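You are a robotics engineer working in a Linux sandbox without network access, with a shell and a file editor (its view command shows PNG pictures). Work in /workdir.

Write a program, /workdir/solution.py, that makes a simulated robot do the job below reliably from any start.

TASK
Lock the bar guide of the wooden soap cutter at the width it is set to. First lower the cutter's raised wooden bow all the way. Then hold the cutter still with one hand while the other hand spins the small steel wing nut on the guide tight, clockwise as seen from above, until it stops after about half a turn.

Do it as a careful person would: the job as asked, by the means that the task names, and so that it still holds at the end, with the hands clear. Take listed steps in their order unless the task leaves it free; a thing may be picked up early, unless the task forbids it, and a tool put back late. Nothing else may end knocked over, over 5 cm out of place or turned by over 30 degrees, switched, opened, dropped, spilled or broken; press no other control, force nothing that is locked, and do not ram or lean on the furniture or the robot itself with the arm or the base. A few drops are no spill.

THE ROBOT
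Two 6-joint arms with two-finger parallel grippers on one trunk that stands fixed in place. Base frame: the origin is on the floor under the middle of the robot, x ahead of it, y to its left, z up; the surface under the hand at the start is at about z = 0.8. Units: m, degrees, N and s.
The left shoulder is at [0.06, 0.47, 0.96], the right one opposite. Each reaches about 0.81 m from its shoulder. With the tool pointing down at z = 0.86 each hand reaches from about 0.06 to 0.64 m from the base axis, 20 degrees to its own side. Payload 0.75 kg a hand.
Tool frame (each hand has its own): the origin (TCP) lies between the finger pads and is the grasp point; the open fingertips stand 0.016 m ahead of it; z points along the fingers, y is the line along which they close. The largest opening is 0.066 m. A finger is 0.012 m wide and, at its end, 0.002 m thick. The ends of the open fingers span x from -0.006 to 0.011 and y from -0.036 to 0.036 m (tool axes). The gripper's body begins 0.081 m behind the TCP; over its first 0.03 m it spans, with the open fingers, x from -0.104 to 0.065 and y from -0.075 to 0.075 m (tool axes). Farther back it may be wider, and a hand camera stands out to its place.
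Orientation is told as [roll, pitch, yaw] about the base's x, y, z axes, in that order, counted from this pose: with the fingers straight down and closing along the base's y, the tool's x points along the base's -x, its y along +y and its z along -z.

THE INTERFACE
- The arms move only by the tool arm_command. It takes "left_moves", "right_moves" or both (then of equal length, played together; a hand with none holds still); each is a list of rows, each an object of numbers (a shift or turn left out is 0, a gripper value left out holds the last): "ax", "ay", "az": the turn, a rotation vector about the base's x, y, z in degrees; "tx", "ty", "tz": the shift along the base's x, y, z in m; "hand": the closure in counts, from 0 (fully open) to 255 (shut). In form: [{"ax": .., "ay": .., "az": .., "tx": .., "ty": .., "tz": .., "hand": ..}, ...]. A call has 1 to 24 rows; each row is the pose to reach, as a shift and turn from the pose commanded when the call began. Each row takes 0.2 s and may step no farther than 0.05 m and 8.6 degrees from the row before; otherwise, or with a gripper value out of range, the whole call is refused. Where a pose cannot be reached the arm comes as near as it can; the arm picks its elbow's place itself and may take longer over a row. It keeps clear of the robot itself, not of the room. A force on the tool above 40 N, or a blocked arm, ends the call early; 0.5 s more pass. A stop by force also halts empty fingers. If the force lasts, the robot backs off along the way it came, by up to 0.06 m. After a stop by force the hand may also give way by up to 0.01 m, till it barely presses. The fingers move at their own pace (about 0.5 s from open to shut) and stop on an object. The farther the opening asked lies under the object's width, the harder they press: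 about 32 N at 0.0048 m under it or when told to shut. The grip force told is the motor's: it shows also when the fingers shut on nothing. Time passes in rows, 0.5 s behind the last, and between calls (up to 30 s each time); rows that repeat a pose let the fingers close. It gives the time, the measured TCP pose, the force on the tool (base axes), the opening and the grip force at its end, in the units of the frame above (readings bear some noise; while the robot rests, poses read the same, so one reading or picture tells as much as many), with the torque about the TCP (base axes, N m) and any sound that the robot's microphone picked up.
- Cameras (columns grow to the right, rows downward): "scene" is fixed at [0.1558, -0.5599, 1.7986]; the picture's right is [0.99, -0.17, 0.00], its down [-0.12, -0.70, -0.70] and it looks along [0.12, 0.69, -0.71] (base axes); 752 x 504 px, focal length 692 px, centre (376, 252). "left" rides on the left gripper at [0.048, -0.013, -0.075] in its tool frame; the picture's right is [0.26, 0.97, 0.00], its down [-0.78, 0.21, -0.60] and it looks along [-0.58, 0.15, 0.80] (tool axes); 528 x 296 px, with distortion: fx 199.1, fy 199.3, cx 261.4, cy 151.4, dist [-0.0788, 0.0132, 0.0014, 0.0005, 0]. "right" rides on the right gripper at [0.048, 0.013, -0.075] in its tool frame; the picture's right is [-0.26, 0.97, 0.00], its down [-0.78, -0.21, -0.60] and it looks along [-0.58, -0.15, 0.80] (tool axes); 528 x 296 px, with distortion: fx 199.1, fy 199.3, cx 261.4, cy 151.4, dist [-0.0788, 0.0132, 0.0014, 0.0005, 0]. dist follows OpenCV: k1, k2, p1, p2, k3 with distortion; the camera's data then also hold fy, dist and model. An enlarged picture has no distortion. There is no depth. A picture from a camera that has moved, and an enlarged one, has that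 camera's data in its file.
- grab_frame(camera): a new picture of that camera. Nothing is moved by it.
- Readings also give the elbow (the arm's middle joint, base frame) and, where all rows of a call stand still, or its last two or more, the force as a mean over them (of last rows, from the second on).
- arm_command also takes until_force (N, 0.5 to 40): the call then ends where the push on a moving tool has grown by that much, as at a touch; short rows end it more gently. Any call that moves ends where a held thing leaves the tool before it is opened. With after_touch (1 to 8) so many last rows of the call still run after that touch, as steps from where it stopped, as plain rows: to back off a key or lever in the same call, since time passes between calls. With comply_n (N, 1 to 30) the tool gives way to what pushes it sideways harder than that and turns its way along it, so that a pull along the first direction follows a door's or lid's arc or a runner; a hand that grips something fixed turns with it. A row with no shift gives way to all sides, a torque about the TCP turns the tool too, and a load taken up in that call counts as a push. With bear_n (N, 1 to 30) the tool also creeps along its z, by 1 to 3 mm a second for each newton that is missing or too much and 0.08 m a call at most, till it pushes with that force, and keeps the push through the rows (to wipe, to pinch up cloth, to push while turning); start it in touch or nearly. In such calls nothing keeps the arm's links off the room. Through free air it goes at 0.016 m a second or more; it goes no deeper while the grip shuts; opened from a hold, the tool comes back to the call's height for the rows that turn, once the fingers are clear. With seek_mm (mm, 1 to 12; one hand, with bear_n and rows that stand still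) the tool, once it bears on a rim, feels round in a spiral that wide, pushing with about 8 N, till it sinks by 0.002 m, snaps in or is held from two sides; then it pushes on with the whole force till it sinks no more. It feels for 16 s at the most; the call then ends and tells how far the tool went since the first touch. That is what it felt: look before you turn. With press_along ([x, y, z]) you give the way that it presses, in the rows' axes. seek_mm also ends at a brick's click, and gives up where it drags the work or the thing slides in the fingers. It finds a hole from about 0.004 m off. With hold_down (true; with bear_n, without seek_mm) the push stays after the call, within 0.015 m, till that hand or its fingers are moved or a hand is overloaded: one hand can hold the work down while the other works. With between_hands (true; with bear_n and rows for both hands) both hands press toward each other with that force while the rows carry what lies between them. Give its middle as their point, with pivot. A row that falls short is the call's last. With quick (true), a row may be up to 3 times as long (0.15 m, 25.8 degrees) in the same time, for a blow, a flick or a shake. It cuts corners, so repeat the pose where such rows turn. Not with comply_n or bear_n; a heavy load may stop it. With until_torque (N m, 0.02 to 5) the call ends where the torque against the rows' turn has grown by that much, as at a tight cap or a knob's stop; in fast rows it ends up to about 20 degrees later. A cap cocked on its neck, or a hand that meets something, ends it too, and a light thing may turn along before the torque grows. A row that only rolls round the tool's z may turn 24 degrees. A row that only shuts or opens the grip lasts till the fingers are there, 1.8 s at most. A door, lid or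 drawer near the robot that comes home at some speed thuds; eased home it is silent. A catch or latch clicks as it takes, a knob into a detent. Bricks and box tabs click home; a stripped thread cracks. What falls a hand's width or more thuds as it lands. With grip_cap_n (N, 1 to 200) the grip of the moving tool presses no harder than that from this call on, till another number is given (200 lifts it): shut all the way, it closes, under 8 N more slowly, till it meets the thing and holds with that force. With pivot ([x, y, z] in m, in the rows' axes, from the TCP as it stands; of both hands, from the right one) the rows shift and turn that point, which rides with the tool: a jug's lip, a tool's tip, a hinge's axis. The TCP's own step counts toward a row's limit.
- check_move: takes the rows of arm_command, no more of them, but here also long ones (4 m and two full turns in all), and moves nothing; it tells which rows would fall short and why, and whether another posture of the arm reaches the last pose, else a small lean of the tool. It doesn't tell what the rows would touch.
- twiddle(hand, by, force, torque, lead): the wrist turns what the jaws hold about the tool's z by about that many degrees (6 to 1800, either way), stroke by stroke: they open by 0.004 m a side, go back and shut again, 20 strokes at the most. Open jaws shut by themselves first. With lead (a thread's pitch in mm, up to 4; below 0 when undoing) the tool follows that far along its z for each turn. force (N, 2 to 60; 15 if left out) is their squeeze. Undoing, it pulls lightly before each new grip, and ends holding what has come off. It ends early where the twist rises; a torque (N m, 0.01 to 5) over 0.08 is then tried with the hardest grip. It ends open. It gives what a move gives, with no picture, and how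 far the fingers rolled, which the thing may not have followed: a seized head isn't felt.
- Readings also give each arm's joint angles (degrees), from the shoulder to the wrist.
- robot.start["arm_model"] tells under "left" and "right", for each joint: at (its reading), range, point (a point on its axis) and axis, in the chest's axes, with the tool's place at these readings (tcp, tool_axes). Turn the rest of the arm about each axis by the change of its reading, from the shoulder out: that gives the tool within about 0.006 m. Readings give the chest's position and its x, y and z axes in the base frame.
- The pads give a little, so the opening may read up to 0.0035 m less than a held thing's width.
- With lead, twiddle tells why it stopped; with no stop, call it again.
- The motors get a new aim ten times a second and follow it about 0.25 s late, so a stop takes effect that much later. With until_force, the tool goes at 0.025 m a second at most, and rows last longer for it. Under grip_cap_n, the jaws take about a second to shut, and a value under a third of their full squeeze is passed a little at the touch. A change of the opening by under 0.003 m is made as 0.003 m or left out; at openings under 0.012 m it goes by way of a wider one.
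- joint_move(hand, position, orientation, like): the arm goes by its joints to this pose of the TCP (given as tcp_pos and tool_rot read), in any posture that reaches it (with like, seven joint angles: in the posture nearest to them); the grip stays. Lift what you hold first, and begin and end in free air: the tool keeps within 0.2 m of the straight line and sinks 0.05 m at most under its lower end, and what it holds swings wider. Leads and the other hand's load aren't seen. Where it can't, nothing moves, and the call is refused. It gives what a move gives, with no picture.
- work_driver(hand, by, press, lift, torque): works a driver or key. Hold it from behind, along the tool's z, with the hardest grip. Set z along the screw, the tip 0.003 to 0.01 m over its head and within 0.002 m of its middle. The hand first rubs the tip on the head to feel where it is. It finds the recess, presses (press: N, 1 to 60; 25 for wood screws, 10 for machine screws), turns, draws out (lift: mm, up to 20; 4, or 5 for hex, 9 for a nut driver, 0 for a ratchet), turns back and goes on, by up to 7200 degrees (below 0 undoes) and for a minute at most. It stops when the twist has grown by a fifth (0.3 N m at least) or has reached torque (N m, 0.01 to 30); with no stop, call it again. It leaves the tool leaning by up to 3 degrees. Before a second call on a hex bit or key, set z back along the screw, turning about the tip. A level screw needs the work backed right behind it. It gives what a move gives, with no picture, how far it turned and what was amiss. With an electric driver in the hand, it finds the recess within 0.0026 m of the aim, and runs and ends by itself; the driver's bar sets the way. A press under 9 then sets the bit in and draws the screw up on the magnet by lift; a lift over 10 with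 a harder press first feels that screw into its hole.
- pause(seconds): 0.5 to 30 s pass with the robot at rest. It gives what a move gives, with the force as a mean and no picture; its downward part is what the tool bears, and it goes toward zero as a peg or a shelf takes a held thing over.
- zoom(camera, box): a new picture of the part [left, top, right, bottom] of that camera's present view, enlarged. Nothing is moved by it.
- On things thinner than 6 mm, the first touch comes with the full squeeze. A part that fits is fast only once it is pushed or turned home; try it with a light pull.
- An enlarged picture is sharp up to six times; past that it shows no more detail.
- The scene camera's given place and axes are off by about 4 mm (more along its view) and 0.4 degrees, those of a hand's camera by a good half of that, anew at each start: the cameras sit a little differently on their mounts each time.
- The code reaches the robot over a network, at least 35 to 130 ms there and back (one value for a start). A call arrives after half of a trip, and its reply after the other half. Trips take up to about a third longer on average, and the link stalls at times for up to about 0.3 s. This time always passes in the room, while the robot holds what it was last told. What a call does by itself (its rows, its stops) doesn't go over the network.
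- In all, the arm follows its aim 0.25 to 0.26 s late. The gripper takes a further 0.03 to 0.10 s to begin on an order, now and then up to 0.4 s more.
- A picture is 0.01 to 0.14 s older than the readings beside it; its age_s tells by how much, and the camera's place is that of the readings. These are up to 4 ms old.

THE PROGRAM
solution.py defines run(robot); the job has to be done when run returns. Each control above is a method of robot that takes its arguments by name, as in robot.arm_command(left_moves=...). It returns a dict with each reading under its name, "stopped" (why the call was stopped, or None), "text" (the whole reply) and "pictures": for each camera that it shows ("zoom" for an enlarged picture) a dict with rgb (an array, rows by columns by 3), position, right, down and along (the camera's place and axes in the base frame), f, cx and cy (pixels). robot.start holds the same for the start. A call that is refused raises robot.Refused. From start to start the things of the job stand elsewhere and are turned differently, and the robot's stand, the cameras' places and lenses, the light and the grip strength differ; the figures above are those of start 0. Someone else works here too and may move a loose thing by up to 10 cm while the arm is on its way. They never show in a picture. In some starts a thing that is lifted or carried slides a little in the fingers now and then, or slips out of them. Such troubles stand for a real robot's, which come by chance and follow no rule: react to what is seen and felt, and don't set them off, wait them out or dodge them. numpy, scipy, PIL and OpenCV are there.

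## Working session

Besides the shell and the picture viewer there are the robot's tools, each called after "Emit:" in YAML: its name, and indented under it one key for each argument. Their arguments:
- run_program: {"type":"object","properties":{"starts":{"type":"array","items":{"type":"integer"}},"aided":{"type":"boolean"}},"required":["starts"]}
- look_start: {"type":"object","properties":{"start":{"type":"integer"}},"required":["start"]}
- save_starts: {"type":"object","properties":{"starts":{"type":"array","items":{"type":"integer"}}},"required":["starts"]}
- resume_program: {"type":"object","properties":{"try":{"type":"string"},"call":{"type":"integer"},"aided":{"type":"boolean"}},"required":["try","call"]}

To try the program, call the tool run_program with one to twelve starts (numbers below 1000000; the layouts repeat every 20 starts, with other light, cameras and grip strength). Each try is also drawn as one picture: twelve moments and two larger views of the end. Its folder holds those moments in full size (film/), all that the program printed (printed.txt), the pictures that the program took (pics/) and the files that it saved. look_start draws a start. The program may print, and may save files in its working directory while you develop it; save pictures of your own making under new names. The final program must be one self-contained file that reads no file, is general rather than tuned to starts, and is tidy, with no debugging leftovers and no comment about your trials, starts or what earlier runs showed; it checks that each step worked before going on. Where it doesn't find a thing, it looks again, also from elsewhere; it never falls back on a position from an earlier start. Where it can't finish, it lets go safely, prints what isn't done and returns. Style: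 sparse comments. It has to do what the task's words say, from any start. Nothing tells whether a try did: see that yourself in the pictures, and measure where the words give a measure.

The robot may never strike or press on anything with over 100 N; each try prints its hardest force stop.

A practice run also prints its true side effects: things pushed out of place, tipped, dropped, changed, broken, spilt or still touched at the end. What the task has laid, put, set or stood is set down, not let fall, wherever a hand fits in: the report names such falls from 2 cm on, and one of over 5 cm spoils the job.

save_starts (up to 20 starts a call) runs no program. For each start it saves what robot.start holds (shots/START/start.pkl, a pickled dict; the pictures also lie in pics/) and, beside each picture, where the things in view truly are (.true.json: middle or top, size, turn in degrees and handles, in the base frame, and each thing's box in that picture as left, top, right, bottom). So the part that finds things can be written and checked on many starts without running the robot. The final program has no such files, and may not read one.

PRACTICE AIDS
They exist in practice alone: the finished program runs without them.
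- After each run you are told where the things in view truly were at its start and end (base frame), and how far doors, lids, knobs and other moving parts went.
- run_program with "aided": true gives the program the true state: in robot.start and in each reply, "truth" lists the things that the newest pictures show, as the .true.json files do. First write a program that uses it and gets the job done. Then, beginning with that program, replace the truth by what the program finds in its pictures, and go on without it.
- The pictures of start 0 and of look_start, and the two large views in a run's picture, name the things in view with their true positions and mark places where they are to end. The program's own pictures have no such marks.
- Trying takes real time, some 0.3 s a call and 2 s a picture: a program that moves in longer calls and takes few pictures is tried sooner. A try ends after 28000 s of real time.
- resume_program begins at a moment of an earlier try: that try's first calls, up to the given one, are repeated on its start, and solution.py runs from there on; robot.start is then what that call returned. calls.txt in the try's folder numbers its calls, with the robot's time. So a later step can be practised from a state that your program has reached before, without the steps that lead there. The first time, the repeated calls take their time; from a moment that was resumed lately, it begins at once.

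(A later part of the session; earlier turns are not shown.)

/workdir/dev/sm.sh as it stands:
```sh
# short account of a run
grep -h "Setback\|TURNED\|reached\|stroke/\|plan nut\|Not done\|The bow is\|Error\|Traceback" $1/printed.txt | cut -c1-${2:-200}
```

Emit:
run_program:
  starts: [13,6,4,2]
  aided: true

```text
start 13: the program ran to its end; ended at 132 s after 123 calls; force stops 0; side effects: none; picture: runs/014_start13/film.png
truly, at the start (base frame, m): cutter bow middle [0.242, 0.215, 0.948], turned to 68.0 degrees (shut 0.0, open 68.0); wooden soap cutter middle [0.358, 0.121, 0.858], turned 80.0 degrees; wing nut middle [0.377, 0.278, 0.854], turned to 180.0 degrees (shut 0.0, open 360.0); steel measuring tablespoon middle [0.542, 0.489, 0.804], turned -82.0 degrees; silicone loaf mould middle [0.548, -0.613, 0.835], turned -89.0 degrees; lavender oil bottle cap middle [0.65, 0.435, 0.88], turned -80.0 degrees
truly, at the end (base frame, m): cutter bow middle [0.367, 0.193, 0.919], turned to -0.0 degrees (shut 0.0, open 68.0); wooden soap cutter middle [0.359, 0.12, 0.858], turned 80.0 degrees; wing nut middle [0.377, 0.278, 0.854], turned to 0.0 degrees (shut 0.0, open 360.0); steel measuring tablespoon middle [0.542, 0.489, 0.804], turned -82.0 degrees
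truly, parts that move: cutter bow turns from 0 (shut) to 68 (open) degrees: 68 at the start, -0 to 68 on the way, -0 at the end; wing nut turns from 0 (shut) to 360 (open) degrees: 180 at the start, -0 to 180 on the way, 0 at the end; alcohol spray bottle trigger turns from 0 (shut) to 20 (open) degrees: -0 at the start, -0 to -0 on the way, -0 at the end; kitchen scale tare button slides from 0 (shut) to 2 (open) mm: -0 at the start, -0 to -0 on the way, -0 at the end
 [40] see o [380.4 272.2 800.8] rot [-3.5 -0.  79.9] bow 0.2 s 0.82 n 85 nb 11
L reach/hover t 103.7 p [377.  279.8 895.8] tr [ 0.1  0.4 -0.1] f [2.2 0.5 6.6] w 23.9 q3 115 q7 -29 | bow -0.0 nut 39.3 c [0.359, 0.12] 80.0  
  [41] see o [380.2 272.2 801.4] rot [-3.7  0.  79.8] bow 0.2 s 0.80 n 76 nb 7
   reached [ 1.7 -0.3  0.5]
  [42] NUT shift [-0.9 -0.6  1.3] wings 109.5 q 0.70 err -0.3
L reach/tighten t 105.8 p [378.4 277.4 872.6] tr [ 0.2  1.8 -0.6] f [2.5 0.5 5.5] w 23.9 q3 116 q7 -28 | bow -0.0 nut 39.3 c [0.359, 0.12] 80.0  
  [43] NUT shift [ 0.7  0.8 -1.4] wings 109.5 q 0.73 err -0.3
   reached [-0.6  0.6 -1.1]
L stroke/tighten t 109.1 p [378.2 276.7 870.3] tr [ 0.   1.1 -2.9] f [ 3.6 -0.3  7.4] w 10.3 q3 116 q7 -28 | bow -0.0 nut 39.3 c [0.359, 0.12] 80.0  
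L stroke/tighten t 113.8 p [376.7 274.3 870.9] tr [0. 0. 0.] f [ 4.1 -1.   4.1] w 13.2 q3 116 q7 44 | bow -0.0 nut -0.0 c [0.359, 0.12] 80.0 stopped in row 15 (left hand): the torque grew by the amount asked; th 
L stroke/tighten t 115.0 p [377.3 276.1 870.7] tr [-0.9  0.5 -2.5] f [ 1.5 -0.3 -0.6] w 24.1 q3 116 q7 44 | bow -0.0 nut 0.0 c [0.359, 0.12] 80.0  
L stroke/tighten t 116.1 p [374.2 282.2 899.9] tr [ -3.4  -0.6 -12.6] f [-0.3 -0.9 -9.2] w 24.1 q3 114 q7 44 | bow -0.0 nut 0.0 c [0.359, 0.12] 80.0  
  [44] see o [380.2 269.5 802.3] rot [-3.7 -1.5 80. ] bow -0.0 s 0.74 n 138 nb 40
  [45] NUT shift [ 1.1 -1.  -0.1] wings 70.5 q 0.67 err 0.0
   TURNED 180.0
L withdraw/lock_guide t 118.2 p [374.6 282.1 901.3] tr [ -3.   -0.7 -11.2] f [ 1.  -1.9 -8.4] w 24.1 q3 114 q7 44 | bow -0.0 nut 0.0 c [0.359, 0.12] 80.0  
L withdraw/lock_guide t 119.8 p [377.6 280.8 972.1] tr [ -0.   -2.  -10.4] f [ 1.4 -1.2 -8.8] w 24.1 q3 106 q7 41 | bow -0.0 nut 0.0 c [0.359, 0.12] 80.0  
L park/withdraw t 122.8 p [ 286.   418.2 1146. ] tr [ 6.  -1.8 -4. ] f [ 0.8 -1.4 -8.4] w 65.5 q3 95 q7 -13 | bow -0.0 nut 0.0 c [0.359, 0.12] 80.0  
R withdraw/lock_guide t 124.9 p [264.8 -13.5 899. ] tr [ -3.2  -5.  -18.7] f [-0.2 -1.   1.5] w 65.9 q3 92 q7 -21 | bow -0.0 nut 0.0 c [0.359, 0.12] 80.0  
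R withdraw/lock_guide t 126.5 p [265.5 -12.3 954.9] tr [ -2.5  -3.8 -32.8] f [ 1.2 -0.5 -8.4] w 65.9 q3 84 q7 -20 | bow -0.0 nut 0.0 c [0.359, 0.12] 80.0  
R park/withdraw t 130.7 p [ 283.3 -419.1 1137. ] tr [  3.3   0.9 -13. ] f [10.   1.4  6.9] w 65.9 q3 97 q7 12 | bow -0.0 nut 0.0 c [0.359, 0.12] 80.0  
  [46] look o [385.5 266.8 802. ] rot [-0.6  0.4 80.2] bow 0.1 s 0.90 n 345 nb 112
The bow is down and the wing nut is tight.

start 6: the program ran to its end; ended at 117 s after 88 calls; force stops 0; side effects: none; picture: runs/014_start6/film.png
truly, at the start (base frame, m): cutter bow middle [0.5, 0.19, 0.948], turned to 68.0 degrees (shut 0.0, open 68.0); wooden soap cutter middle [0.371, 0.268, 0.858], turned -92.0 degrees; wing nut middle [0.374, 0.109, 0.854], turned to 180.0 degrees (shut 0.0, open 360.0); silicone loaf mould middle [0.598, -0.513, 0.835], turned -89.0 degrees
truly, at the end (base frame, m): cutter bow middle [0.374, 0.197, 0.919], turned to -0.0 degrees (shut 0.0, open 68.0); wooden soap cutter middle [0.372, 0.27, 0.858], turned -92.0 degrees; wing nut middle [0.375, 0.111, 0.854], turned to 0.0 degrees (shut 0.0, open 360.0)
truly, parts that move: cutter bow turns from 0 (shut) to 68 (open) degrees: 68 at the start, -0 to 68 on the way, -0 at the end; wing nut turns from 0 (shut) to 360 (open) degrees: 180 at the start, -0 to 180 on the way, 0 at the end; mixing disc turns from 0 (shut) to 360 (open) degrees: 0 at the start, 0 to 0 on the way, 0 at the end; alcohol spray bottle trigger turns from 0 (shut) to 20 (open) degrees: -0 at the start, -0 to -0 on the way, -0 at the end
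4] wings 69.0 q 0.73 err -1.5
   TURNED 0.0
R reach/hover t 77.0 p [366.8  94.1 891.7] tr [ -2.8  -2.3 -10.1] f [ -9.8 -15.7   0.6] w 24.5 q3 64 q7 -98 | bow -0.0 nut 180.0 c [0.371, 0.268] -92.0  
  [28] see o [373.  109.9 800.7] rot [ -0.1   3.3 -94.7] bow -0.1 s 0.82 n 181 nb 60
   reached [ 4.  -0.   0.5]
  [29] NUT shift [-0.3  0.1  0.3] wings 70.5 q 0.68 err 0.0
R reach/tighten t 79.2 p [373.2 101.7 872.5] tr [-2.1 -3.1 -8.8] f [-12.  -21.4   0.4] w 24.5 q3 60 q7 -97 | bow -0.0 nut 180.0 c [0.371, 0.268] -92.0  
  [30] NUT shift [ 0.1  0.5 -0.3] wings 70.5 q 0.60 err 0.0
   reached [-0.6 -0.2 -1.6]
R stroke/tighten t 82.5 p [373.3 101.2 871.1] tr [ -2.   -3.6 -10.2] f [ -9.1 -16.1   3.5] w 13.8 q3 60 q7 -97 | bow -0.0 nut 180.0 c [0.371, 0.269] -92.0  
R stroke/tighten t 94.9 p [376.8  99.7 871.4] tr [0. 0. 0.] f [ -6.2 -11.9  -1.7] w 16.1 q3 60 q7 120 | bow -0.0 nut -0.0 c [0.372, 0.27] -92.0 stopped in row 14 (right hand): the torque grew by the amount asked; t 
R stroke/tighten t 96.2 p [374.7 101.5 872.2] tr [-0.6 -3.3 -9.1] f [ 0.  -2.2 -3. ] w 24.0 q3 60 q7 120 | bow -0.0 nut 0.0 c [0.372, 0.27] -92.0  
R stroke/tighten t 97.4 p [365.6  87.3 898.8] tr [  0.2   2.3 -15.8] f [11.8 20.8 -3.6] w 24.0 q3 66 q7 120 | bow -0.0 nut 0.0 c [0.372, 0.27] -92.0  
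  [31] see o [373.7 111.1 801.4] rot [ -0.9   3.8 -94.7] bow -0.6 s 0.95 n 86 nb 22
  [32] NUT shift [-0.4  0.2  0.1] wings 70.5 q 0.79 err 0.0
   TURNED 178.5
R withdraw/lock_guide t 99.8 p [365.   86.3 899.1] tr [ -0.4   1.3 -15.5] f [10.4 19.2 -4.1] w 24.0 q3 66 q7 120 | bow -0.0 nut 0.0 c [0.372, 0.27] -92.0  
R withdraw/lock_guide t 101.5 p [365.1  88.1 962.1] tr [ -0.3   3.1 -22.5] f [ 1.1  1.7 -7.4] w 24.0 q3 57 q7 120 | bow -0.0 nut 0.0 c [0.372, 0.27] -92.0  
R park/withdraw t 106.9 p [ 287.5 -413.4 1161.4] tr [ 7.5  6.6 11.4] f [10.   3.8  7.6] w 65.5 q3 90 q7 14 | bow -0.0 nut 0.0 c [0.372, 0.27] -92.0  
L withdraw/lock_guide t 109.5 p [439.1 431.8 903.3] tr [-3.5  3.5 -4.7] f [-1.6  0.2  0.4] w 65.7 q3 107 q7 97 | bow -0.0 nut 0.0 c [0.372, 0.27] -92.0  
L withdraw/lock_guide t 111.1 p [438.8 431.  961.1] tr [ -3.8   2.7 -16.9] f [-0.7  1.4 -9.9] w 65.7 q3 100 q7 95 | bow -0.0 nut 0.0 c [0.372, 0.27] -92.0  
L park/withdraw t 115.5 p [ 282.3  422.5 1142.4] tr [ 2.3  2.5 -7.6] f [  2.3   1.8 -10. ] w 65.7 q3 96 q7 -12 | bow -0.0 nut 0.0 c [0.372, 0.27] -92.0  
  [33] look o [378.1 116.4 797.2] rot [ -0.1  -0.  -91.8] bow 0.2 s 0.72 n 290 nb 94
The bow is down and the wing nut is tight.

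start 4: the program ran to its end; ended at 120 s after 93 calls; force stops 0; side effects: none; picture: runs/014_start4/film.png
truly, at the start (base frame, m): cutter bow middle [0.582, -0.031, 0.948], turned to 68.0 degrees (shut 0.0, open 68.0); wooden soap cutter middle [0.454, 0.048, 0.858], turned -93.0 degrees; wing nut middle [0.455, -0.111, 0.854], turned to 180.0 degrees (shut 0.0, open 360.0)
truly, at the end (base frame, m): cutter bow middle [0.457, -0.025, 0.919], turned to -0.0 degrees (shut 0.0, open 68.0); wooden soap cutter middle [0.456, 0.048, 0.858], turned -92.0 degrees; wing nut middle [0.457, -0.11, 0.854], turned to 0.0 degrees (shut 0.0, open 360.0)
truly, parts that move: cutter bow turns from 0 (shut) to 68 (open) degrees: 68 at the start, -0 to 68 on the way, -0 at the end; wing nut turns from 0 (shut) to 360 (open) degrees: 180 at the start, -0 to 180 on the way, 0 at the end; kitchen scale tare button slides from 0 (shut) to 2 (open) mm: -0 at the start, -0 to -0 on the way, -0 at the end; alcohol spray bottle trigger turns from 0 (shut) to 20 (open) degrees: -0 at the start, -0 to -0 on the way, -0 at the end
3 0.8 5.2] w 24.1 q3 69 q7 -120 | bow -0.0 nut 180.0 c [0.455, 0.048] -92.0  
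  [28] NUT shift [ 0.1  0.5 -0.4] wings 70.5 q 0.73 err 0.0
R reach/tighten t 86.4 p [ 454.3 -113.8  867.6] tr [-3.  -2.4 -7.2] f [-15.2 -12.3  -0.3] w 24.1 q3 69 q7 -120 | bow -0.0 nut 180.0 c [0.455, 0.048] -92.0  
  [29] NUT shift [0.5 0.5 0.7] wings 69.0 q 0.69 err -1.5
R reach/tighten t 88.2 p [ 455.8 -113.1  869. ] tr [ -4.6  -1.8 -10.7] f [-12.8 -11.1  -1.7] w 24.1 q3 69 q7 -120 | bow -0.0 nut 180.0 c [0.455, 0.048] -92.0  
  [30] NUT shift [-0.4 -0.4 -0.8] wings 72.0 q 0.71 err 1.5
   reached [0.1 1.1 2.8]
R stroke/tighten t 91.6 p [ 457.7 -114.3  871.2] tr [-2.7 -3.  -8.5] f [-15.5 -13.4   0.2] w 9.9 q3 68 q7 -120 | bow -0.0 nut 180.0 c [0.455, 0.048] -92.0  
R stroke/tighten t 101.1 p [ 458.3 -115.2  870.3] tr [0. 0. 0.] f [9.7 8.2 2.1] w 12.0 q3 68 q7 88 | bow -0.0 nut -0.0 c [0.455, 0.048] -92.0 stopped in row 14 (right hand): the torque grew by the amount asked; t 
R stroke/tighten t 102.3 p [ 459.8 -113.3  872.6] tr [-0.6 -2.  -7.1] f [-4.9 -3.3 -4. ] w 23.6 q3 68 q7 88 | bow -0.0 nut 0.0 c [0.455, 0.048] -92.0  
R stroke/tighten t 103.6 p [ 459.6 -117.2  903.6] tr [ -1.5   0.2 -15.6] f [-0.5  0.  -8.5] w 23.6 q3 65 q7 88 | bow -0.0 nut -0.0 c [0.455, 0.048] -92.0  
  [31] see o [ 453.5 -110.9  802.7] rot [ -0.9   2.6 -93.7] bow -0.6 s 0.85 n 81 nb 20
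  [32] NUT shift [ 0.1 -0.3 -0. ] wings 70.5 q 0.65 err 0.0
   TURNED 180.0
R withdraw/lock_guide t 106.1 p [ 460.2 -117.3  905. ] tr [ -0.9   0.1 -14.2] f [ 2.1  2.2 -6.3] w 23.6 q3 64 q7 88 | bow -0.0 nut 0.0 c [0.455, 0.048] -92.0  
R withdraw/lock_guide t 107.7 p [ 462.5 -115.6  973.2] tr [  1.4   1.8 -16. ] f [-0.7 -0.6 -8. ] w 23.6 q3 53 q7 89 | bow -0.0 nut 0.0 c [0.455, 0.048] -92.0  
R park/withdraw t 110.8 p [ 288.8 -414.  1158.5] tr [8.8 6.  8.5] f [9.5 3.1 7.6] w 65.9 q3 91 q7 13 | bow -0.0 nut 0.0 c [0.456, 0.048] -92.0  
L withdraw/lock_guide t 113.3 p [527.7 209.8 907.8] tr [-0.8  1.8 -5.6] f [-5.5  2.8 -2.1] w 65.7 q3 68 q7 78 | bow -0.0 nut 0.0 c [0.456, 0.048] -92.0  
L withdraw/lock_guide t 114.9 p [528.4 209.6 959.9] tr [ -0.1   1.6 -23.5] f [-3.1  1.5 -8.8] w 65.7 q3 58 q7 74 | bow -0.0 nut 0.0 c [0.456, 0.048] -92.0  
L park/withdraw t 119.4 p [ 286.   418.2 1152.7] tr [ 6.  -1.8  2.7] f [10.1 -3.1  9.7] w 65.7 q3 93 q7 -13 | bow -0.0 nut 0.0 c [0.456, 0.048] -92.0  
  [33] look o [ 455.5 -112.1  796. ] rot [ -0.1  -0.7 -92.6] bow 0.2 s 0.76 n 384 nb 132
The bow is down and the wing nut is tight.

start 2: the program ran to its end; ended at 152 s after 150 calls; force stops 0; side effects: none; picture: runs/014_start2/film.png
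truly, at the start (base frame, m): cutter bow middle [0.387, 0.005, 0.948], turned to 68.0 degrees (shut 0.0, open 68.0); wooden soap cutter middle [0.517, -0.07, 0.858], turned 89.0 degrees; wing nut middle [0.511, 0.089, 0.854], turned to 180.0 degrees (shut 0.0, open 360.0)
truly, at the end (base frame, m): cutter bow middle [0.515, 0.002, 0.919], turned to -0.0 degrees (shut 0.0, open 68.0); wooden soap cutter middle [0.518, -0.071, 0.858], turned 89.0 degrees; wing nut middle [0.512, 0.088, 0.854], turned to 0.0 degrees (shut 0.0, open 360.0)
truly, parts that move: cutter bow turns from 0 (shut) to 68 (open) degrees: 68 at the start, -0 to 68 on the way, -0 at the end; wing nut turns from 0 (shut) to 360 (open) degrees: 180 at the start, -0 to 180 on the way, 0 at the end
7] f [ 5.5 -1.7 -3.6] w 24.0 q3 66 q7 -28 | bow -0.0 nut 7.8 c [0.519, -0.071] 89.0  
  [52] NUT shift [ 0.2  0.3 -0.4] wings 78.0 q 0.66 err -0.3
L reach/tighten t 126.0 p [510.8  88.3 865.6] tr [  0.1   7.7 -27.5] f [ 0.2  2.7 -7.2] w 24.0 q3 66 q7 -28 | bow -0.0 nut 7.8 c [0.519, -0.071] 89.0  
  [53] NUT shift [ 0.3  1.4 -0.1] wings 78.0 q 0.65 err -0.3
L reach/tighten t 127.6 p [509.3  85.8 866.6] tr [ -0.5   7.5 -32.1] f [ 15.6 -10.5  -4.8] w 24.3 q3 65 q7 -29 | bow -0.0 nut 7.8 c [0.519, -0.071] 89.0  
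  [54] NUT shift [ 0.3  0.1 -0.2] wings 78.0 q 0.61 err -0.3
   reached [ 0.4 -0.6  4.4]
L stroke/tighten t 130.7 p [509.2  86.3 867.7] tr [ -0.6   8.  -31. ] f [ 6.7 -4.3 -0.7] w 10.5 q3 66 q7 -29 | bow -0.0 nut 7.9 c [0.519, -0.071] 89.0  
L stroke/tighten t 134.2 p [507.4  84.2 868.8] tr [0. 0. 0.] f [-4.2  4.1 -0.1] w 15.0 q3 66 q7 17 | bow -0.0 nut -0.0 c [0.518, -0.071] 89.0 stopped in row 9 (left hand): the torque grew by the amount asked; the 
L stroke/tighten t 135.8 p [508.   81.6 877.8] tr [ -1.8   3.3 -20.9] f [ 2.3 -1.6 -8.2] w 24.0 q3 66 q7 17 | bow -0.0 nut -0.0 c [0.518, -0.071] 89.0  
L stroke/tighten t 137.0 p [500.9  87.3 922.4] tr [  1.2  -1.4 -13.6] f [ 17.8 -15.9  -1.7] w 24.0 q3 66 q7 17 | bow -0.0 nut 0.0 c [0.518, -0.071] 89.0  
  [55] see o [516.3  82.9 798.1] rot [-1.2  0.9 91.7] bow 0.7 s 0.66 n 163 nb 71
  [56] NUT shift [0.2 3.  3.2] wings 75.0 q 0.70 err 4.5
   TURNED 175.5
L withdraw/lock_guide t 139.2 p [500.7  87.7 922.7] tr [  1.   -1.  -13.3] f [ 13.6 -12.5  -2.4] w 24.0 q3 67 q7 17 | bow -0.0 nut -0.0 c [0.518, -0.071] 89.0  
L withdraw/lock_guide t 140.8 p [502.7  86.1 991.7] tr [  3.   -2.6 -14.3] f [-3.8  2.8 -9.2] w 24.0 q3 54 q7 17 | bow -0.0 nut -0.0 c [0.518, -0.071] 89.0  
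L park/withdraw t 143.7 p [ 290.5  413.4 1160.3] tr [10.5 -6.6 10.3] f [ 8.9 -3.9  7.4] w 66.0 q3 91 q7 -14 | bow -0.0 nut 0.0 c [0.518, -0.071] 89.0  
R withdraw/lock_guide t 146.1 p [ 451.5 -222.   904.1] tr [ -1.4  -3.1 -12.9] f [4.5 2.5 1.5] w 66.0 q3 94 q7 -67 | bow -0.0 nut 0.0 c [0.518, -0.071] 89.0  
R withdraw/lock_guide t 147.7 p [ 451.7 -222.   960.6] tr [ -1.2  -3.1 -26.4] f [ 1.2  1.  -7.5] w 66.0 q3 87 q7 -65 | bow -0.0 nut 0.0 c [0.518, -0.071] 89.0  
R park/withdraw t 150.9 p [ 285.4 -418.5 1140.6] tr [ 5.4  1.5 -9.4] f [10.6  3.4  7.1] w 66.0 q3 96 q7 12 | bow -0.0 nut 0.0 c [0.518, -0.071] 89.0  
  [57] look o [519.4  77.5 800.5] rot [-0.5  0.4 88.9] bow 0.1 s 0.82 n 304 nb 122
The bow is down and the wing nut is tight.
```

```bash
cd /workdir/runs; for s in 13 2; do echo == $s; sh ../dev/sm.sh 014_start$s; done; echo; grep -h "lower_bow\|plan push" 014_start4/printed.txt | cut -c1-190; grep -c Setback 014*/printed.txt
```

```text
== 13
   reached [ 6.5  1.4 -6.5]
   reached [ 0.2 -1.3  3.4]
plan nut (np.float64(19.6), array([0., 8.]))
   reached [ 3.4  2.3 -1.1]
   TURNED 0.0
   reached [-1.4 -1.9  3.3]
   reached [-0.4 -2.   2.7]
L stroke/tighten t 80.0 p [376.3 277.4 871.4] tr [ -5.7   3.6 -16.1] f [ 2.4 -1.5 -1. ] w 10.1 q3 116 q7 11 | bow -0.0 nut 180.0 c [0.359, 0.121] 80.0  
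L stroke/tighten t 90.3 p [376.7 277.  873.1] tr [ -5.3   3.2 -14.4] f [ 5.7 -3.5 -1.1] w 9.9 q3 116 q7 171 | bow -0.0 nut 39.4 c [0.359, 0.12] 80.0  
L stroke/tighten t 91.5 p [377.9 276.5 874.6] tr [ -4.1   2.7 -12.9] f [ 0.9  1.  -7. ] w 23.9 q3 116 q7 171 | bow -0.0 nut 39.3 c [0.359, 0.12] 80.0  
L stroke/tighten t 92.6 p [375.5 281.9 910.6] tr [ -4.6   0.3 -16.1] f [  0.6  -1.3 -10.2] w 23.9 q3 114 q7 171 | bow -0.0 nut 39.3 c [0.359, 0.12] 80.0  
   TURNED 141.0
   reached [ 1.7 -0.3  0.5]
   reached [-0.6  0.6 -1.1]
L stroke/tighten t 109.1 p [378.2 276.7 870.3] tr [ 0.   1.1 -2.9] f [ 3.6 -0.3  7.4] w 10.3 q3 116 q7 -28 | bow -0.0 nut 39.3 c [0.359, 0.12] 80.0  
L stroke/tighten t 113.8 p [376.7 274.3 870.9] tr [0. 0. 0.] f [ 4.1 -1.   4.1] w 13.2 q3 116 q7 44 | bow -0.0 nut -0.0 c [0.359, 0.12] 80.0 stopped in row 15 (left hand): the torque grew by the amoun
L stroke/tighten t 115.0 p [377.3 276.1 870.7] tr [-0.9  0.5 -2.5] f [ 1.5 -0.3 -0.6] w 24.1 q3 116 q7 44 | bow -0.0 nut 0.0 c [0.359, 0.12] 80.0  
L stroke/tighten t 116.1 p [374.2 282.2 899.9] tr [ -3.4  -0.6 -12.6] f [-0.3 -0.9 -9.2] w 24.1 q3 114 q7 44 | bow -0.0 nut 0.0 c [0.359, 0.12] 80.0  
   TURNED 180.0
The bow is down and the wing nut is tight.
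== 2
   reached [ 4.8  4.4 -2.1]
   reached [-2.2  1.1  0.9]
plan nut (np.float64(9.999111287601057), array([-12.,  14.]))
   reached [ 1.   0.3 -0.5]
   TURNED 0.0
   reached [ 1.4  1.6 -5.6]
   reached [0.5 0.2 0.1]
L stroke/tighten t 91.9 p [510.7  86.3 871.8] tr [-1.9  3.  -8.5] f [-13.8  12.3   0.4] w 9.9 q3 67 q7 -22 | bow -0.0 nut 180.0 c [0.518, -0.07] 89.0  
L stroke/tighten t 102.0 p [510.7  86.7 871.5] tr [-1.9  3.4 -8.8] f [-2.4  0.8  3.2] w 9.9 q3 66 q7 171 | bow -0.0 nut 8.3 c [0.52, -0.071] 89.0  
L stroke/tighten t 103.2 p [511.4  85.4 871.7] tr [-1.2  2.1 -8.6] f [ 3.1 -3.6  4.2] w 24.0 q3 66 q7 171 | bow -0.0 nut 7.8 c [0.52, -0.071] 89.0  
L stroke/tighten t 104.4 p [501.1  93.7 888.2] tr [ -1.7   0.7 -29.6] f [ 18.1 -15.7  -3.4] w 24.0 q3 68 q7 171 | bow -0.0 nut 7.8 c [0.52, -0.071] 89.0  
   TURNED 172.5
   reached [ 1.2 -0.3 -3.7]
   reached [ 0.4 -0.6  4.4]
L stroke/tighten t 130.7 p [509.2  86.3 867.7] tr [ -0.6   8.  -31. ] f [ 6.7 -4.3 -0.7] w 10.5 q3 66 q7 -29 | bow -0.0 nut 7.9 c [0.519, -0.071] 89.0  
L stroke/tighten t 134.2 p [507.4  84.2 868.8] tr [0. 0. 0.] f [-4.2  4.1 -0.1] w 15.0 q3 66 q7 17 | bow -0.0 nut -0.0 c [0.518, -0.071] 89.0 stopped in row 9 (left hand): the torque grew by the amoun
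L stroke/tighten t 135.8 p [508.   81.6 877.8] tr [ -1.8   3.3 -20.9] f [ 2.3 -1.6 -8.2] w 24.0 q3 66 q7 17 | bow -0.0 nut -0.0 c [0.518, -0.071] 89.0  
L stroke/tighten t 137.0 p [500.9  87.3 922.4] tr [  1.2  -1.4 -13.6] f [ 17.8 -15.9  -1.7] w 24.0 q3 66 q7 17 | bow -0.0 nut 0.0 c [0.518, -0.071] 89.0  
   TURNED 175.5
The bow is down and the wing nut is tight.

plan push right -0.06 40.0 [50. 70. 60.] [-10.  60.  60.]
R approach/lower_bow t 16.6 p [611.4 -95.  993.6] tr [ -1.9  -2.  -11.1] f [-17.2  -8.5   1.7] w 0.0 q3 68 q7 -35 | bow 68.0 nut 180.0 c [0.454, 0.048] -93.0  
R lower_bow t 21.4 p [638.5 -43.2 998.1] tr [ -0.6  -1.6 -12. ] f [-13.9  -6.9   3.2] w 0.0 q3 47 q7 -23 | bow 68.0 nut 180.0 c [0.454, 0.048] -93.0  
  [3] lower_bow o [ 454.7 -110.4  809.2] rot [  1.1   2.4 -92. ] bow 68.5 s 0.93 n 74 nb 74
R lower_bow t 22.4 p [637.2 -41.  996.2] tr [  0.6  -0.3 -18.2] f [11.2  4.8  0.7] w 0.0 q3 48 q7 -23 | bow 68.0 nut 180.0 c [0.454, 0.048] -93.0  
  [4] lower_bow o [ 454.1 -111.6  809.8] rot [  0.9   2.4 -91.8] bow 68.3 s 0.92 n 73 nb 73
R lower_bow t 23.9 p [618.7 -41.5 995.4] tr [  4.8  -1.  -37.6] f [25.4 12.4 -3.3] w 0.0 q3 55 q7 -26 | bow 63.4 nut 180.0 c [0.454, 0.048] -93.0  
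  [5] lower_bow o [ 456.9 -109.9  802.6] rot [  5.1   3.4 -90.5] bow 66.0 s 0.62 n 54 nb 54
R lower_bow t 25.5 p [ 588.2  -41.5 1029.9] tr [  5.    0.5 -34.4] f [21.7 10.6 -2.3] w 0.0 q3 65 q7 -25 | bow 59.8 nut 180.0 c [0.454, 0.048] -93.0  
  [6] lower_bow o [ 458.3 -104.7  798.5] rot [  4.6   1.  -92. ] bow 63.2 s 0.77 n 92 nb 92
R lower_bow t 27.0 p [ 562.   -41.9 1034.1] tr [  5.9  -0.9 -31.9] f [20.8  9.5 -2.4] w 0.0 q3 71 q7 -17 | bow 51.7 nut 180.0 c [0.454, 0.048] -93.0  
  [7] lower_bow o [ 456.  -104.8  804.3] rot [  1.4   3.2 -92.2] bow 51.7 s 0.78 n 125 nb 89
R lower_bow t 28.2 p [ 542.8  -37.6 1035.3] tr [  6.8  -0.2 -29.3] f [19.3  8.6 -1.9] w 0.0 q3 73 q7 -7 | bow 45.8 nut 180.0 c [0.454, 0.048] -93.0  
  [8] lower_bow o [ 454.7 -105.6  805.8] rot [  1.3   3.1 -92.2] bow 46.0 s 0.79 n 114 nb 62
R lower_bow t 29.7 p [ 517.3  -36.8 1033.5] tr [  6.2  -0.1 -28.5] f [15.5  8.4 -2.5] w 0.0 q3 78 q7 -0 | bow 38.7 nut 180.0 c [0.454, 0.048] -93.0  
  [9] lower_bow o [ 453.9 -104.1  803.4] rot [  0.8   3.2 -92.4] bow 39.2 s 0.77 n 112 nb 44
R lower_bow t 31.1 p [ 493.6  -35.  1028.7] tr [  6.1  -0.6 -26.8] f [14.5  8.9 -2.9] w 0.0 q3 82 q7 8 | bow 32.4 nut 180.0 c [0.454, 0.048] -93.0  
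  [10] lower_bow o [ 452.5 -105.2  805.4] rot [ -0.    3.1 -92.6] bow 32.1 s 0.84 n 157 nb 35
R lower_bow t 32.5 p [ 468.9  -32.1 1021.5] tr [  5.3  -0.4 -25. ] f [14.8 10.7 -1.9] w 0.0 q3 85 q7 14 | bow 26.3 nut 180.0 c [0.454, 0.048] -93.0  
  [11] lower_bow o [ 451.7 -105.6  804.9] rot [ -0.1   3.  -92.7] bow 26.1 s 0.79 n 164 nb 24
R lower_bow t 33.9 p [ 445.2  -30.3 1010.5] tr [  4.6   0.1 -23.1] f [15.2 10.1 -3.3] w 0.0 q3 88 q7 20 | bow 19.2 nut 180.0 c [0.454, 0.048] -93.0  
  [12] lower_bow o [ 451.3 -106.   804. ] rot [ -0.4   3.3 -92.9] bow 18.8 s 0.78 n 162 nb 23
R lower_bow t 35.5 p [422.7 -29.6 995. ] tr [  3.    0.2 -22.2] f [13.3 10.3 -2. ] w 0.0 q3 92 q7 24 | bow 10.6 nut 180.0 c [0.454, 0.048] -93.0  
  [13] lower_bow o [ 452.4 -106.3  803.9] rot [ -0.4   3.1 -92.9] bow 10.3 s 0.74 n 126 nb 16
R lower_bow t 36.9 p [403.7 -29.1 982.7] tr [  1.9  -0.4 -16. ] f [10.5  7.4 -0.5] w 0.0 q3 94 q7 28 | bow 4.6 nut 180.0 c [0.454, 0.048] -93.0  
  [14] lower_bow o [ 452.2 -106.7  803.4] rot [  0.    2.8 -93.2] bow 4.6 s 0.82 n 116 nb 20
R press_home/lower_bow t 38.2 p [402.2 -29.1 981.4] tr [  0.4  -0.4 -12.3] f [9.4 5.7 2.2] w 0.0 q3 95 q7 27 | bow 4.2 nut 180.0 c [0.454, 0.048] -93.0  
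R press_home/lower_bow t 39.2 p [401.3 -28.6 980.6] tr [-0.5  0.1 -8.1] f [4.8 4.  3.1] w 0.0 q3 95 q7 26 | bow 3.7 nut 180.0 c [0.454, 0.048] -93.0  
R press_home/lower_bow t 40.2 p [400.8 -28.5 980.2] tr [-1.   0.2 -3.5] f [3.6 2.8 5.8] w 0.0 q3 95 q7 25 | bow 3.6 nut 180.0 c [0.454, 0.048] -93.0  
R press_home/lower_bow t 41.3 p [400.6 -28.3 979.2] tr [-1.2  0.4  0.5] f [-0.1  0.1  7.6] w 0.0 q3 96 q7 24 | bow 3.3 nut 180.0 c [0.454, 0.048] -93.0  
R press_home/lower_bow t 42.3 p [398.6 -27.7 975.9] tr [-3.2  1.   2.2] f [-0.3 -1.6  7.8] w 0.0 q3 96 q7 23 | bow 1.9 nut 180.0 c [0.454, 0.048] -93.0  
R press_home/lower_bow t 43.3 p [398.1 -26.9 972.2] tr [-3.7  1.8  3.5] f [-2.5 -2.   9.6] w 0.0 q3 96 q7 22 | bow 0.4 nut 180.0 c [0.454, 0.048] -93.0  
R press_home/lower_bow t 44.3 p [397.9 -26.9 971.5] tr [-3.9  1.8  7.8] f [-2.8 -3.7 13.6] w 0.0 q3 97 q7 21 | bow -0.0 nut 180.0 c [0.455, 0.048] -93.0  
R press_home/lower_bow t 45.4 p [398.6 -26.2 971.5] tr [-3.2  2.5 12.8] f [-4.3 -4.9 16.2] w 0.0 q3 97 q7 20 | bow -0.0 nut 180.0 c [0.455, 0.048] -92.0  
R withdraw/lower_bow t 46.6 p [398.7 -26.2 971.5] tr [-3.1  2.5 12.8] f [-5.7 -5.9 15.4] w 0.0 q3 97 q7 20 | bow -0.0 nut 180.0 c [0.455, 0.048] -92.0  
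R withdraw/lower_bow t 48.2 p [ 401.4  -29.  1000.3] tr [ -0.4  -0.3 -28.4] f [-1.   0.4 -7.1] w 0.0 q3 92 q7 34 | bow -0.0 nut 180.0 c [0.455, 0.048] -92.0  
014_start13/printed.txt:0
014_start2/printed.txt:0
014_start4/printed.txt:0
014_start6/printed.txt:0
```

View /workdir/runs/014_start4/film.png

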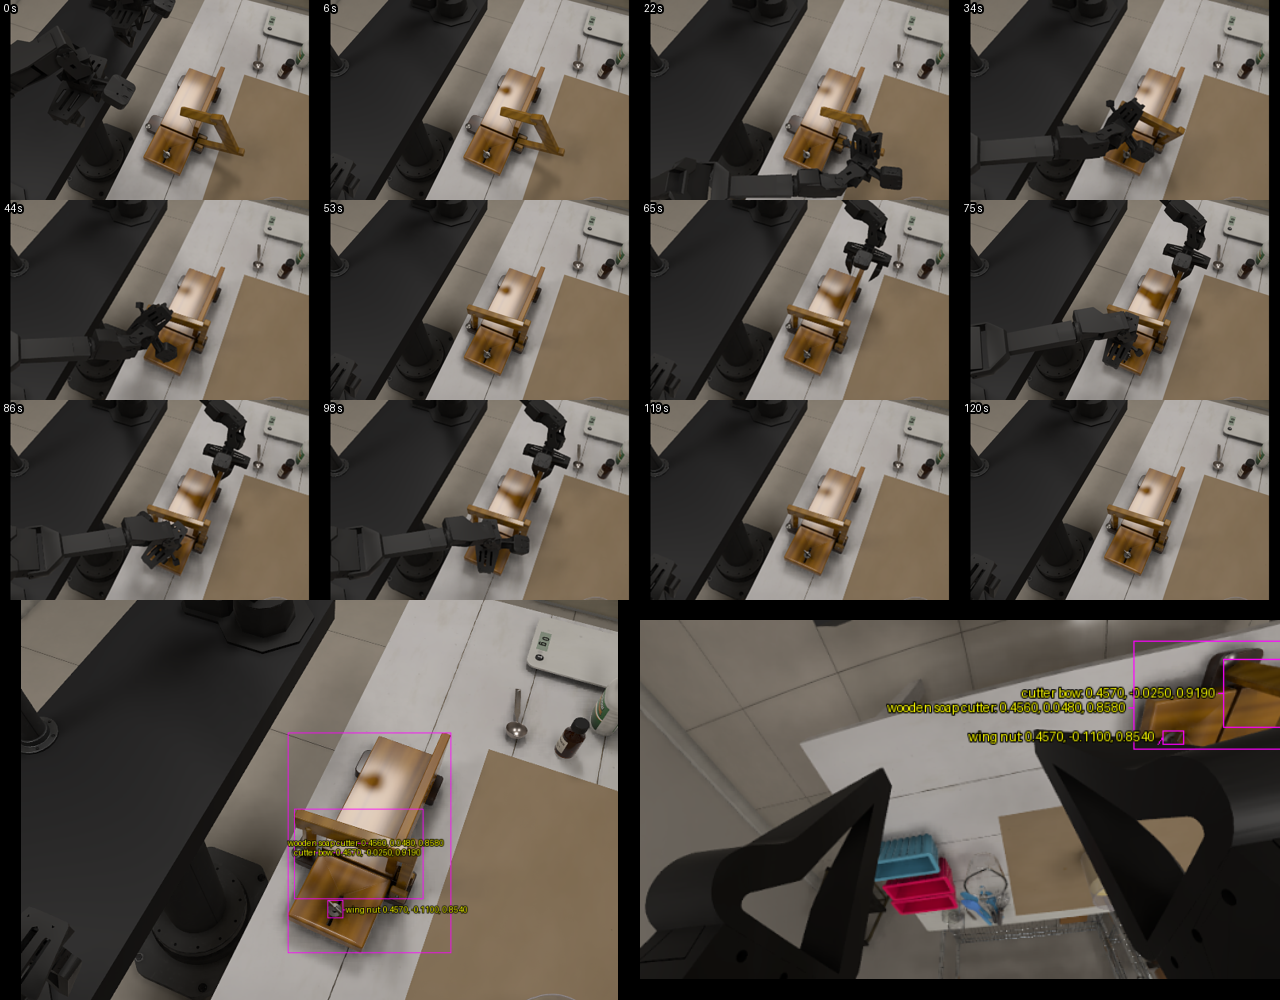

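```bash
cd /workdir/runs; grep -A40 "TURNED 172" 014_start2/printed.txt | cut -c1-150 | head -34
```

```text
   TURNED 172.5
L hover/tighten t 114.0 p [504.2  93.7 897.5] tr [ -3.4   2.8 -27.8] f [ 0.1  0.3 -6.4] w 24.0 q3 67 q7 -27 | bow -0.0 nut 7.8 c [0.52, -0.071] 89.0  
L reach/hover t 114.8 p [506.9  91.7 898.5] tr [ -2.3   2.9 -25.1] f [ 17.3 -13.2  -0.6] w 24.0 q3 67 q7 -28 | bow -0.0 nut 7.8 c [0.52, -0.071] 89.0 
  [45] see o [515.8  85.1 800. ] rot [-0.4 -0.8 92.9] bow 0.2 s 0.83 n 89 nb 4
L reach/hover t 115.8 p [506.5  92.  898.1] tr [ -2.6   1.9 -21.3] f [ 2.4 -0.9 -4.4] w 24.0 q3 67 q7 -28 | bow -0.0 nut 7.8 c [0.52, -0.071] 89.0  
  [46] see o [515.7  85.4 800. ] rot [-0.3 -0.8 92.8] bow 0.1 s 0.76 n 83 nb 4
   reached [ 1.2 -0.3 -3.7]
  [47] NUT shift [-1.  -1.  -0.1] wings 78.0 q 0.67 err -0.3
L reach/tighten t 117.8 p [510.9  88.7 884.1] tr [-5.1  3.9 -7.8] f [-16.8  12.9   1.6] w 24.0 q3 66 q7 -28 | bow -0.0 nut 7.8 c [0.52, -0.071] 89.0  
  [48] NUT shift [-0.5  1.1  0.4] wings 78.0 q 0.60 err -0.3
L reach/tighten t 119.7 p [514.6  85.9 870.3] tr [-2.8  3.7 -8.4] f [-17.6  14.1  -0.3] w 24.0 q3 65 q7 -28 | bow -0.0 nut 7.8 c [0.52, -0.071] 89.0  
  [49] NUT shift [-0.3  0.7  0.7] wings 78.0 q 0.62 err -0.3
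L reach/tighten t 121.2 p [514.3  85.1 870.3] tr [-0.   3.  -9.7] f [ 2.1 -1.5  4.1] w 24.0 q3 65 q7 -28 | bow -0.0 nut 7.8 c [0.52, -0.071] 89.0  
  [50] NUT shift [-0.1 -0.5 -0.9] wings 78.0 q 0.61 err -0.3
L reach/tighten t 122.8 p [512.5  86.1 865.6] tr [  0.3   3.4 -14.9] f [14.8 -9.5  2.5] w 24.0 q3 66 q7 -28 | bow -0.0 nut 7.8 c [0.519, -0.071] 89.0 
  [51] NUT shift [-0.2  0.5  1. ] wings 78.0 q 0.64 err -0.3
L reach/tighten t 124.4 p [511.9  87.2 865. ] tr [  0.6   5.1 -21.7] f [ 5.5 -1.7 -3.6] w 24.0 q3 66 q7 -28 | bow -0.0 nut 7.8 c [0.519, -0.071] 89.0 
  [52] NUT shift [ 0.2  0.3 -0.4] wings 78.0 q 0.66 err -0.3
L reach/tighten t 126.0 p [510.8  88.3 865.6] tr [  0.1   7.7 -27.5] f [ 0.2  2.7 -7.2] w 24.0 q3 66 q7 -28 | bow -0.0 nut 7.8 c [0.519, -0.071] 89.0 
  [53] NUT shift [ 0.3  1.4 -0.1] wings 78.0 q 0.65 err -0.3
L reach/tighten t 127.6 p [509.3  85.8 866.6] tr [ -0.5   7.5 -32.1] f [ 15.6 -10.5  -4.8] w 24.3 q3 65 q7 -29 | bow -0.0 nut 7.8 c [0.519, -0.071] 89
  [54] NUT shift [ 0.3  0.1 -0.2] wings 78.0 q 0.61 err -0.3
   reached [ 0.4 -0.6  4.4]
L stroke/tighten t 130.7 p [509.2  86.3 867.7] tr [ -0.6   8.  -31. ] f [ 6.7 -4.3 -0.7] w 10.5 q3 66 q7 -29 | bow -0.0 nut 7.9 c [0.519, -0.071] 89.0
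L stroke/tighten t 134.2 p [507.4  84.2 868.8] tr [0. 0. 0.] f [-4.2  4.1 -0.1] w 15.0 q3 66 q7 17 | bow -0.0 nut -0.0 c [0.518, -0.071] 89.0 stopped 
L stroke/tighten t 135.8 p [508.   81.6 877.8] tr [ -1.8   3.3 -20.9] f [ 2.3 -1.6 -8.2] w 24.0 q3 66 q7 17 | bow -0.0 nut -0.0 c [0.518, -0.071] 89.0
L stroke/tighten t 137.0 p [500.9  87.3 922.4] tr [  1.2  -1.4 -13.6] f [ 17.8 -15.9  -1.7] w 24.0 q3 66 q7 17 | bow -0.0 nut 0.0 c [0.518, -0.071] 89
  [55] see o [516.3  82.9 798.1] rot [-1.2  0.9 91.7] bow 0.7 s 0.66 n 163 nb 71
  [56] NUT shift [0.2 3.  3.2] wings 75.0 q 0.70 err 4.5
   TURNED 175.5
L withdraw/lock_guide t 139.2 p [500.7  87.7 922.7] tr [  1.   -1.  -13.3] f [ 13.6 -12.5  -2.4] w 24.0 q3 67 q7 17 | bow -0.0 nut -0.0 c [0.518, -0.0
L withdraw/lock_guide t 140.8 p [502.7  86.1 991.7] tr [  3.   -2.6 -14.3] f [-3.8  2.8 -9.2] w 24.0 q3 54 q7 17 | bow -0.0 nut -0.0 c [0.518, -0.071]
L park/withdraw t 143.7 p [ 290.5  413.4 1160.3] tr [10.5 -6.6 10.3] f [ 8.9 -3.9  7.4] w 66.0 q3 91 q7 -14 | bow -0.0 nut 0.0 c [0.518, -0.071] 89.0 
R withdraw/lock_guide t 146.1 p [ 451.5 -222.   904.1] tr [ -1.4  -3.1 -12.9] f [4.5 2.5 1.5] w 66.0 q3 94 q7 -67 | bow -0.0 nut 0.0 c [0.518, -0.071]
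```

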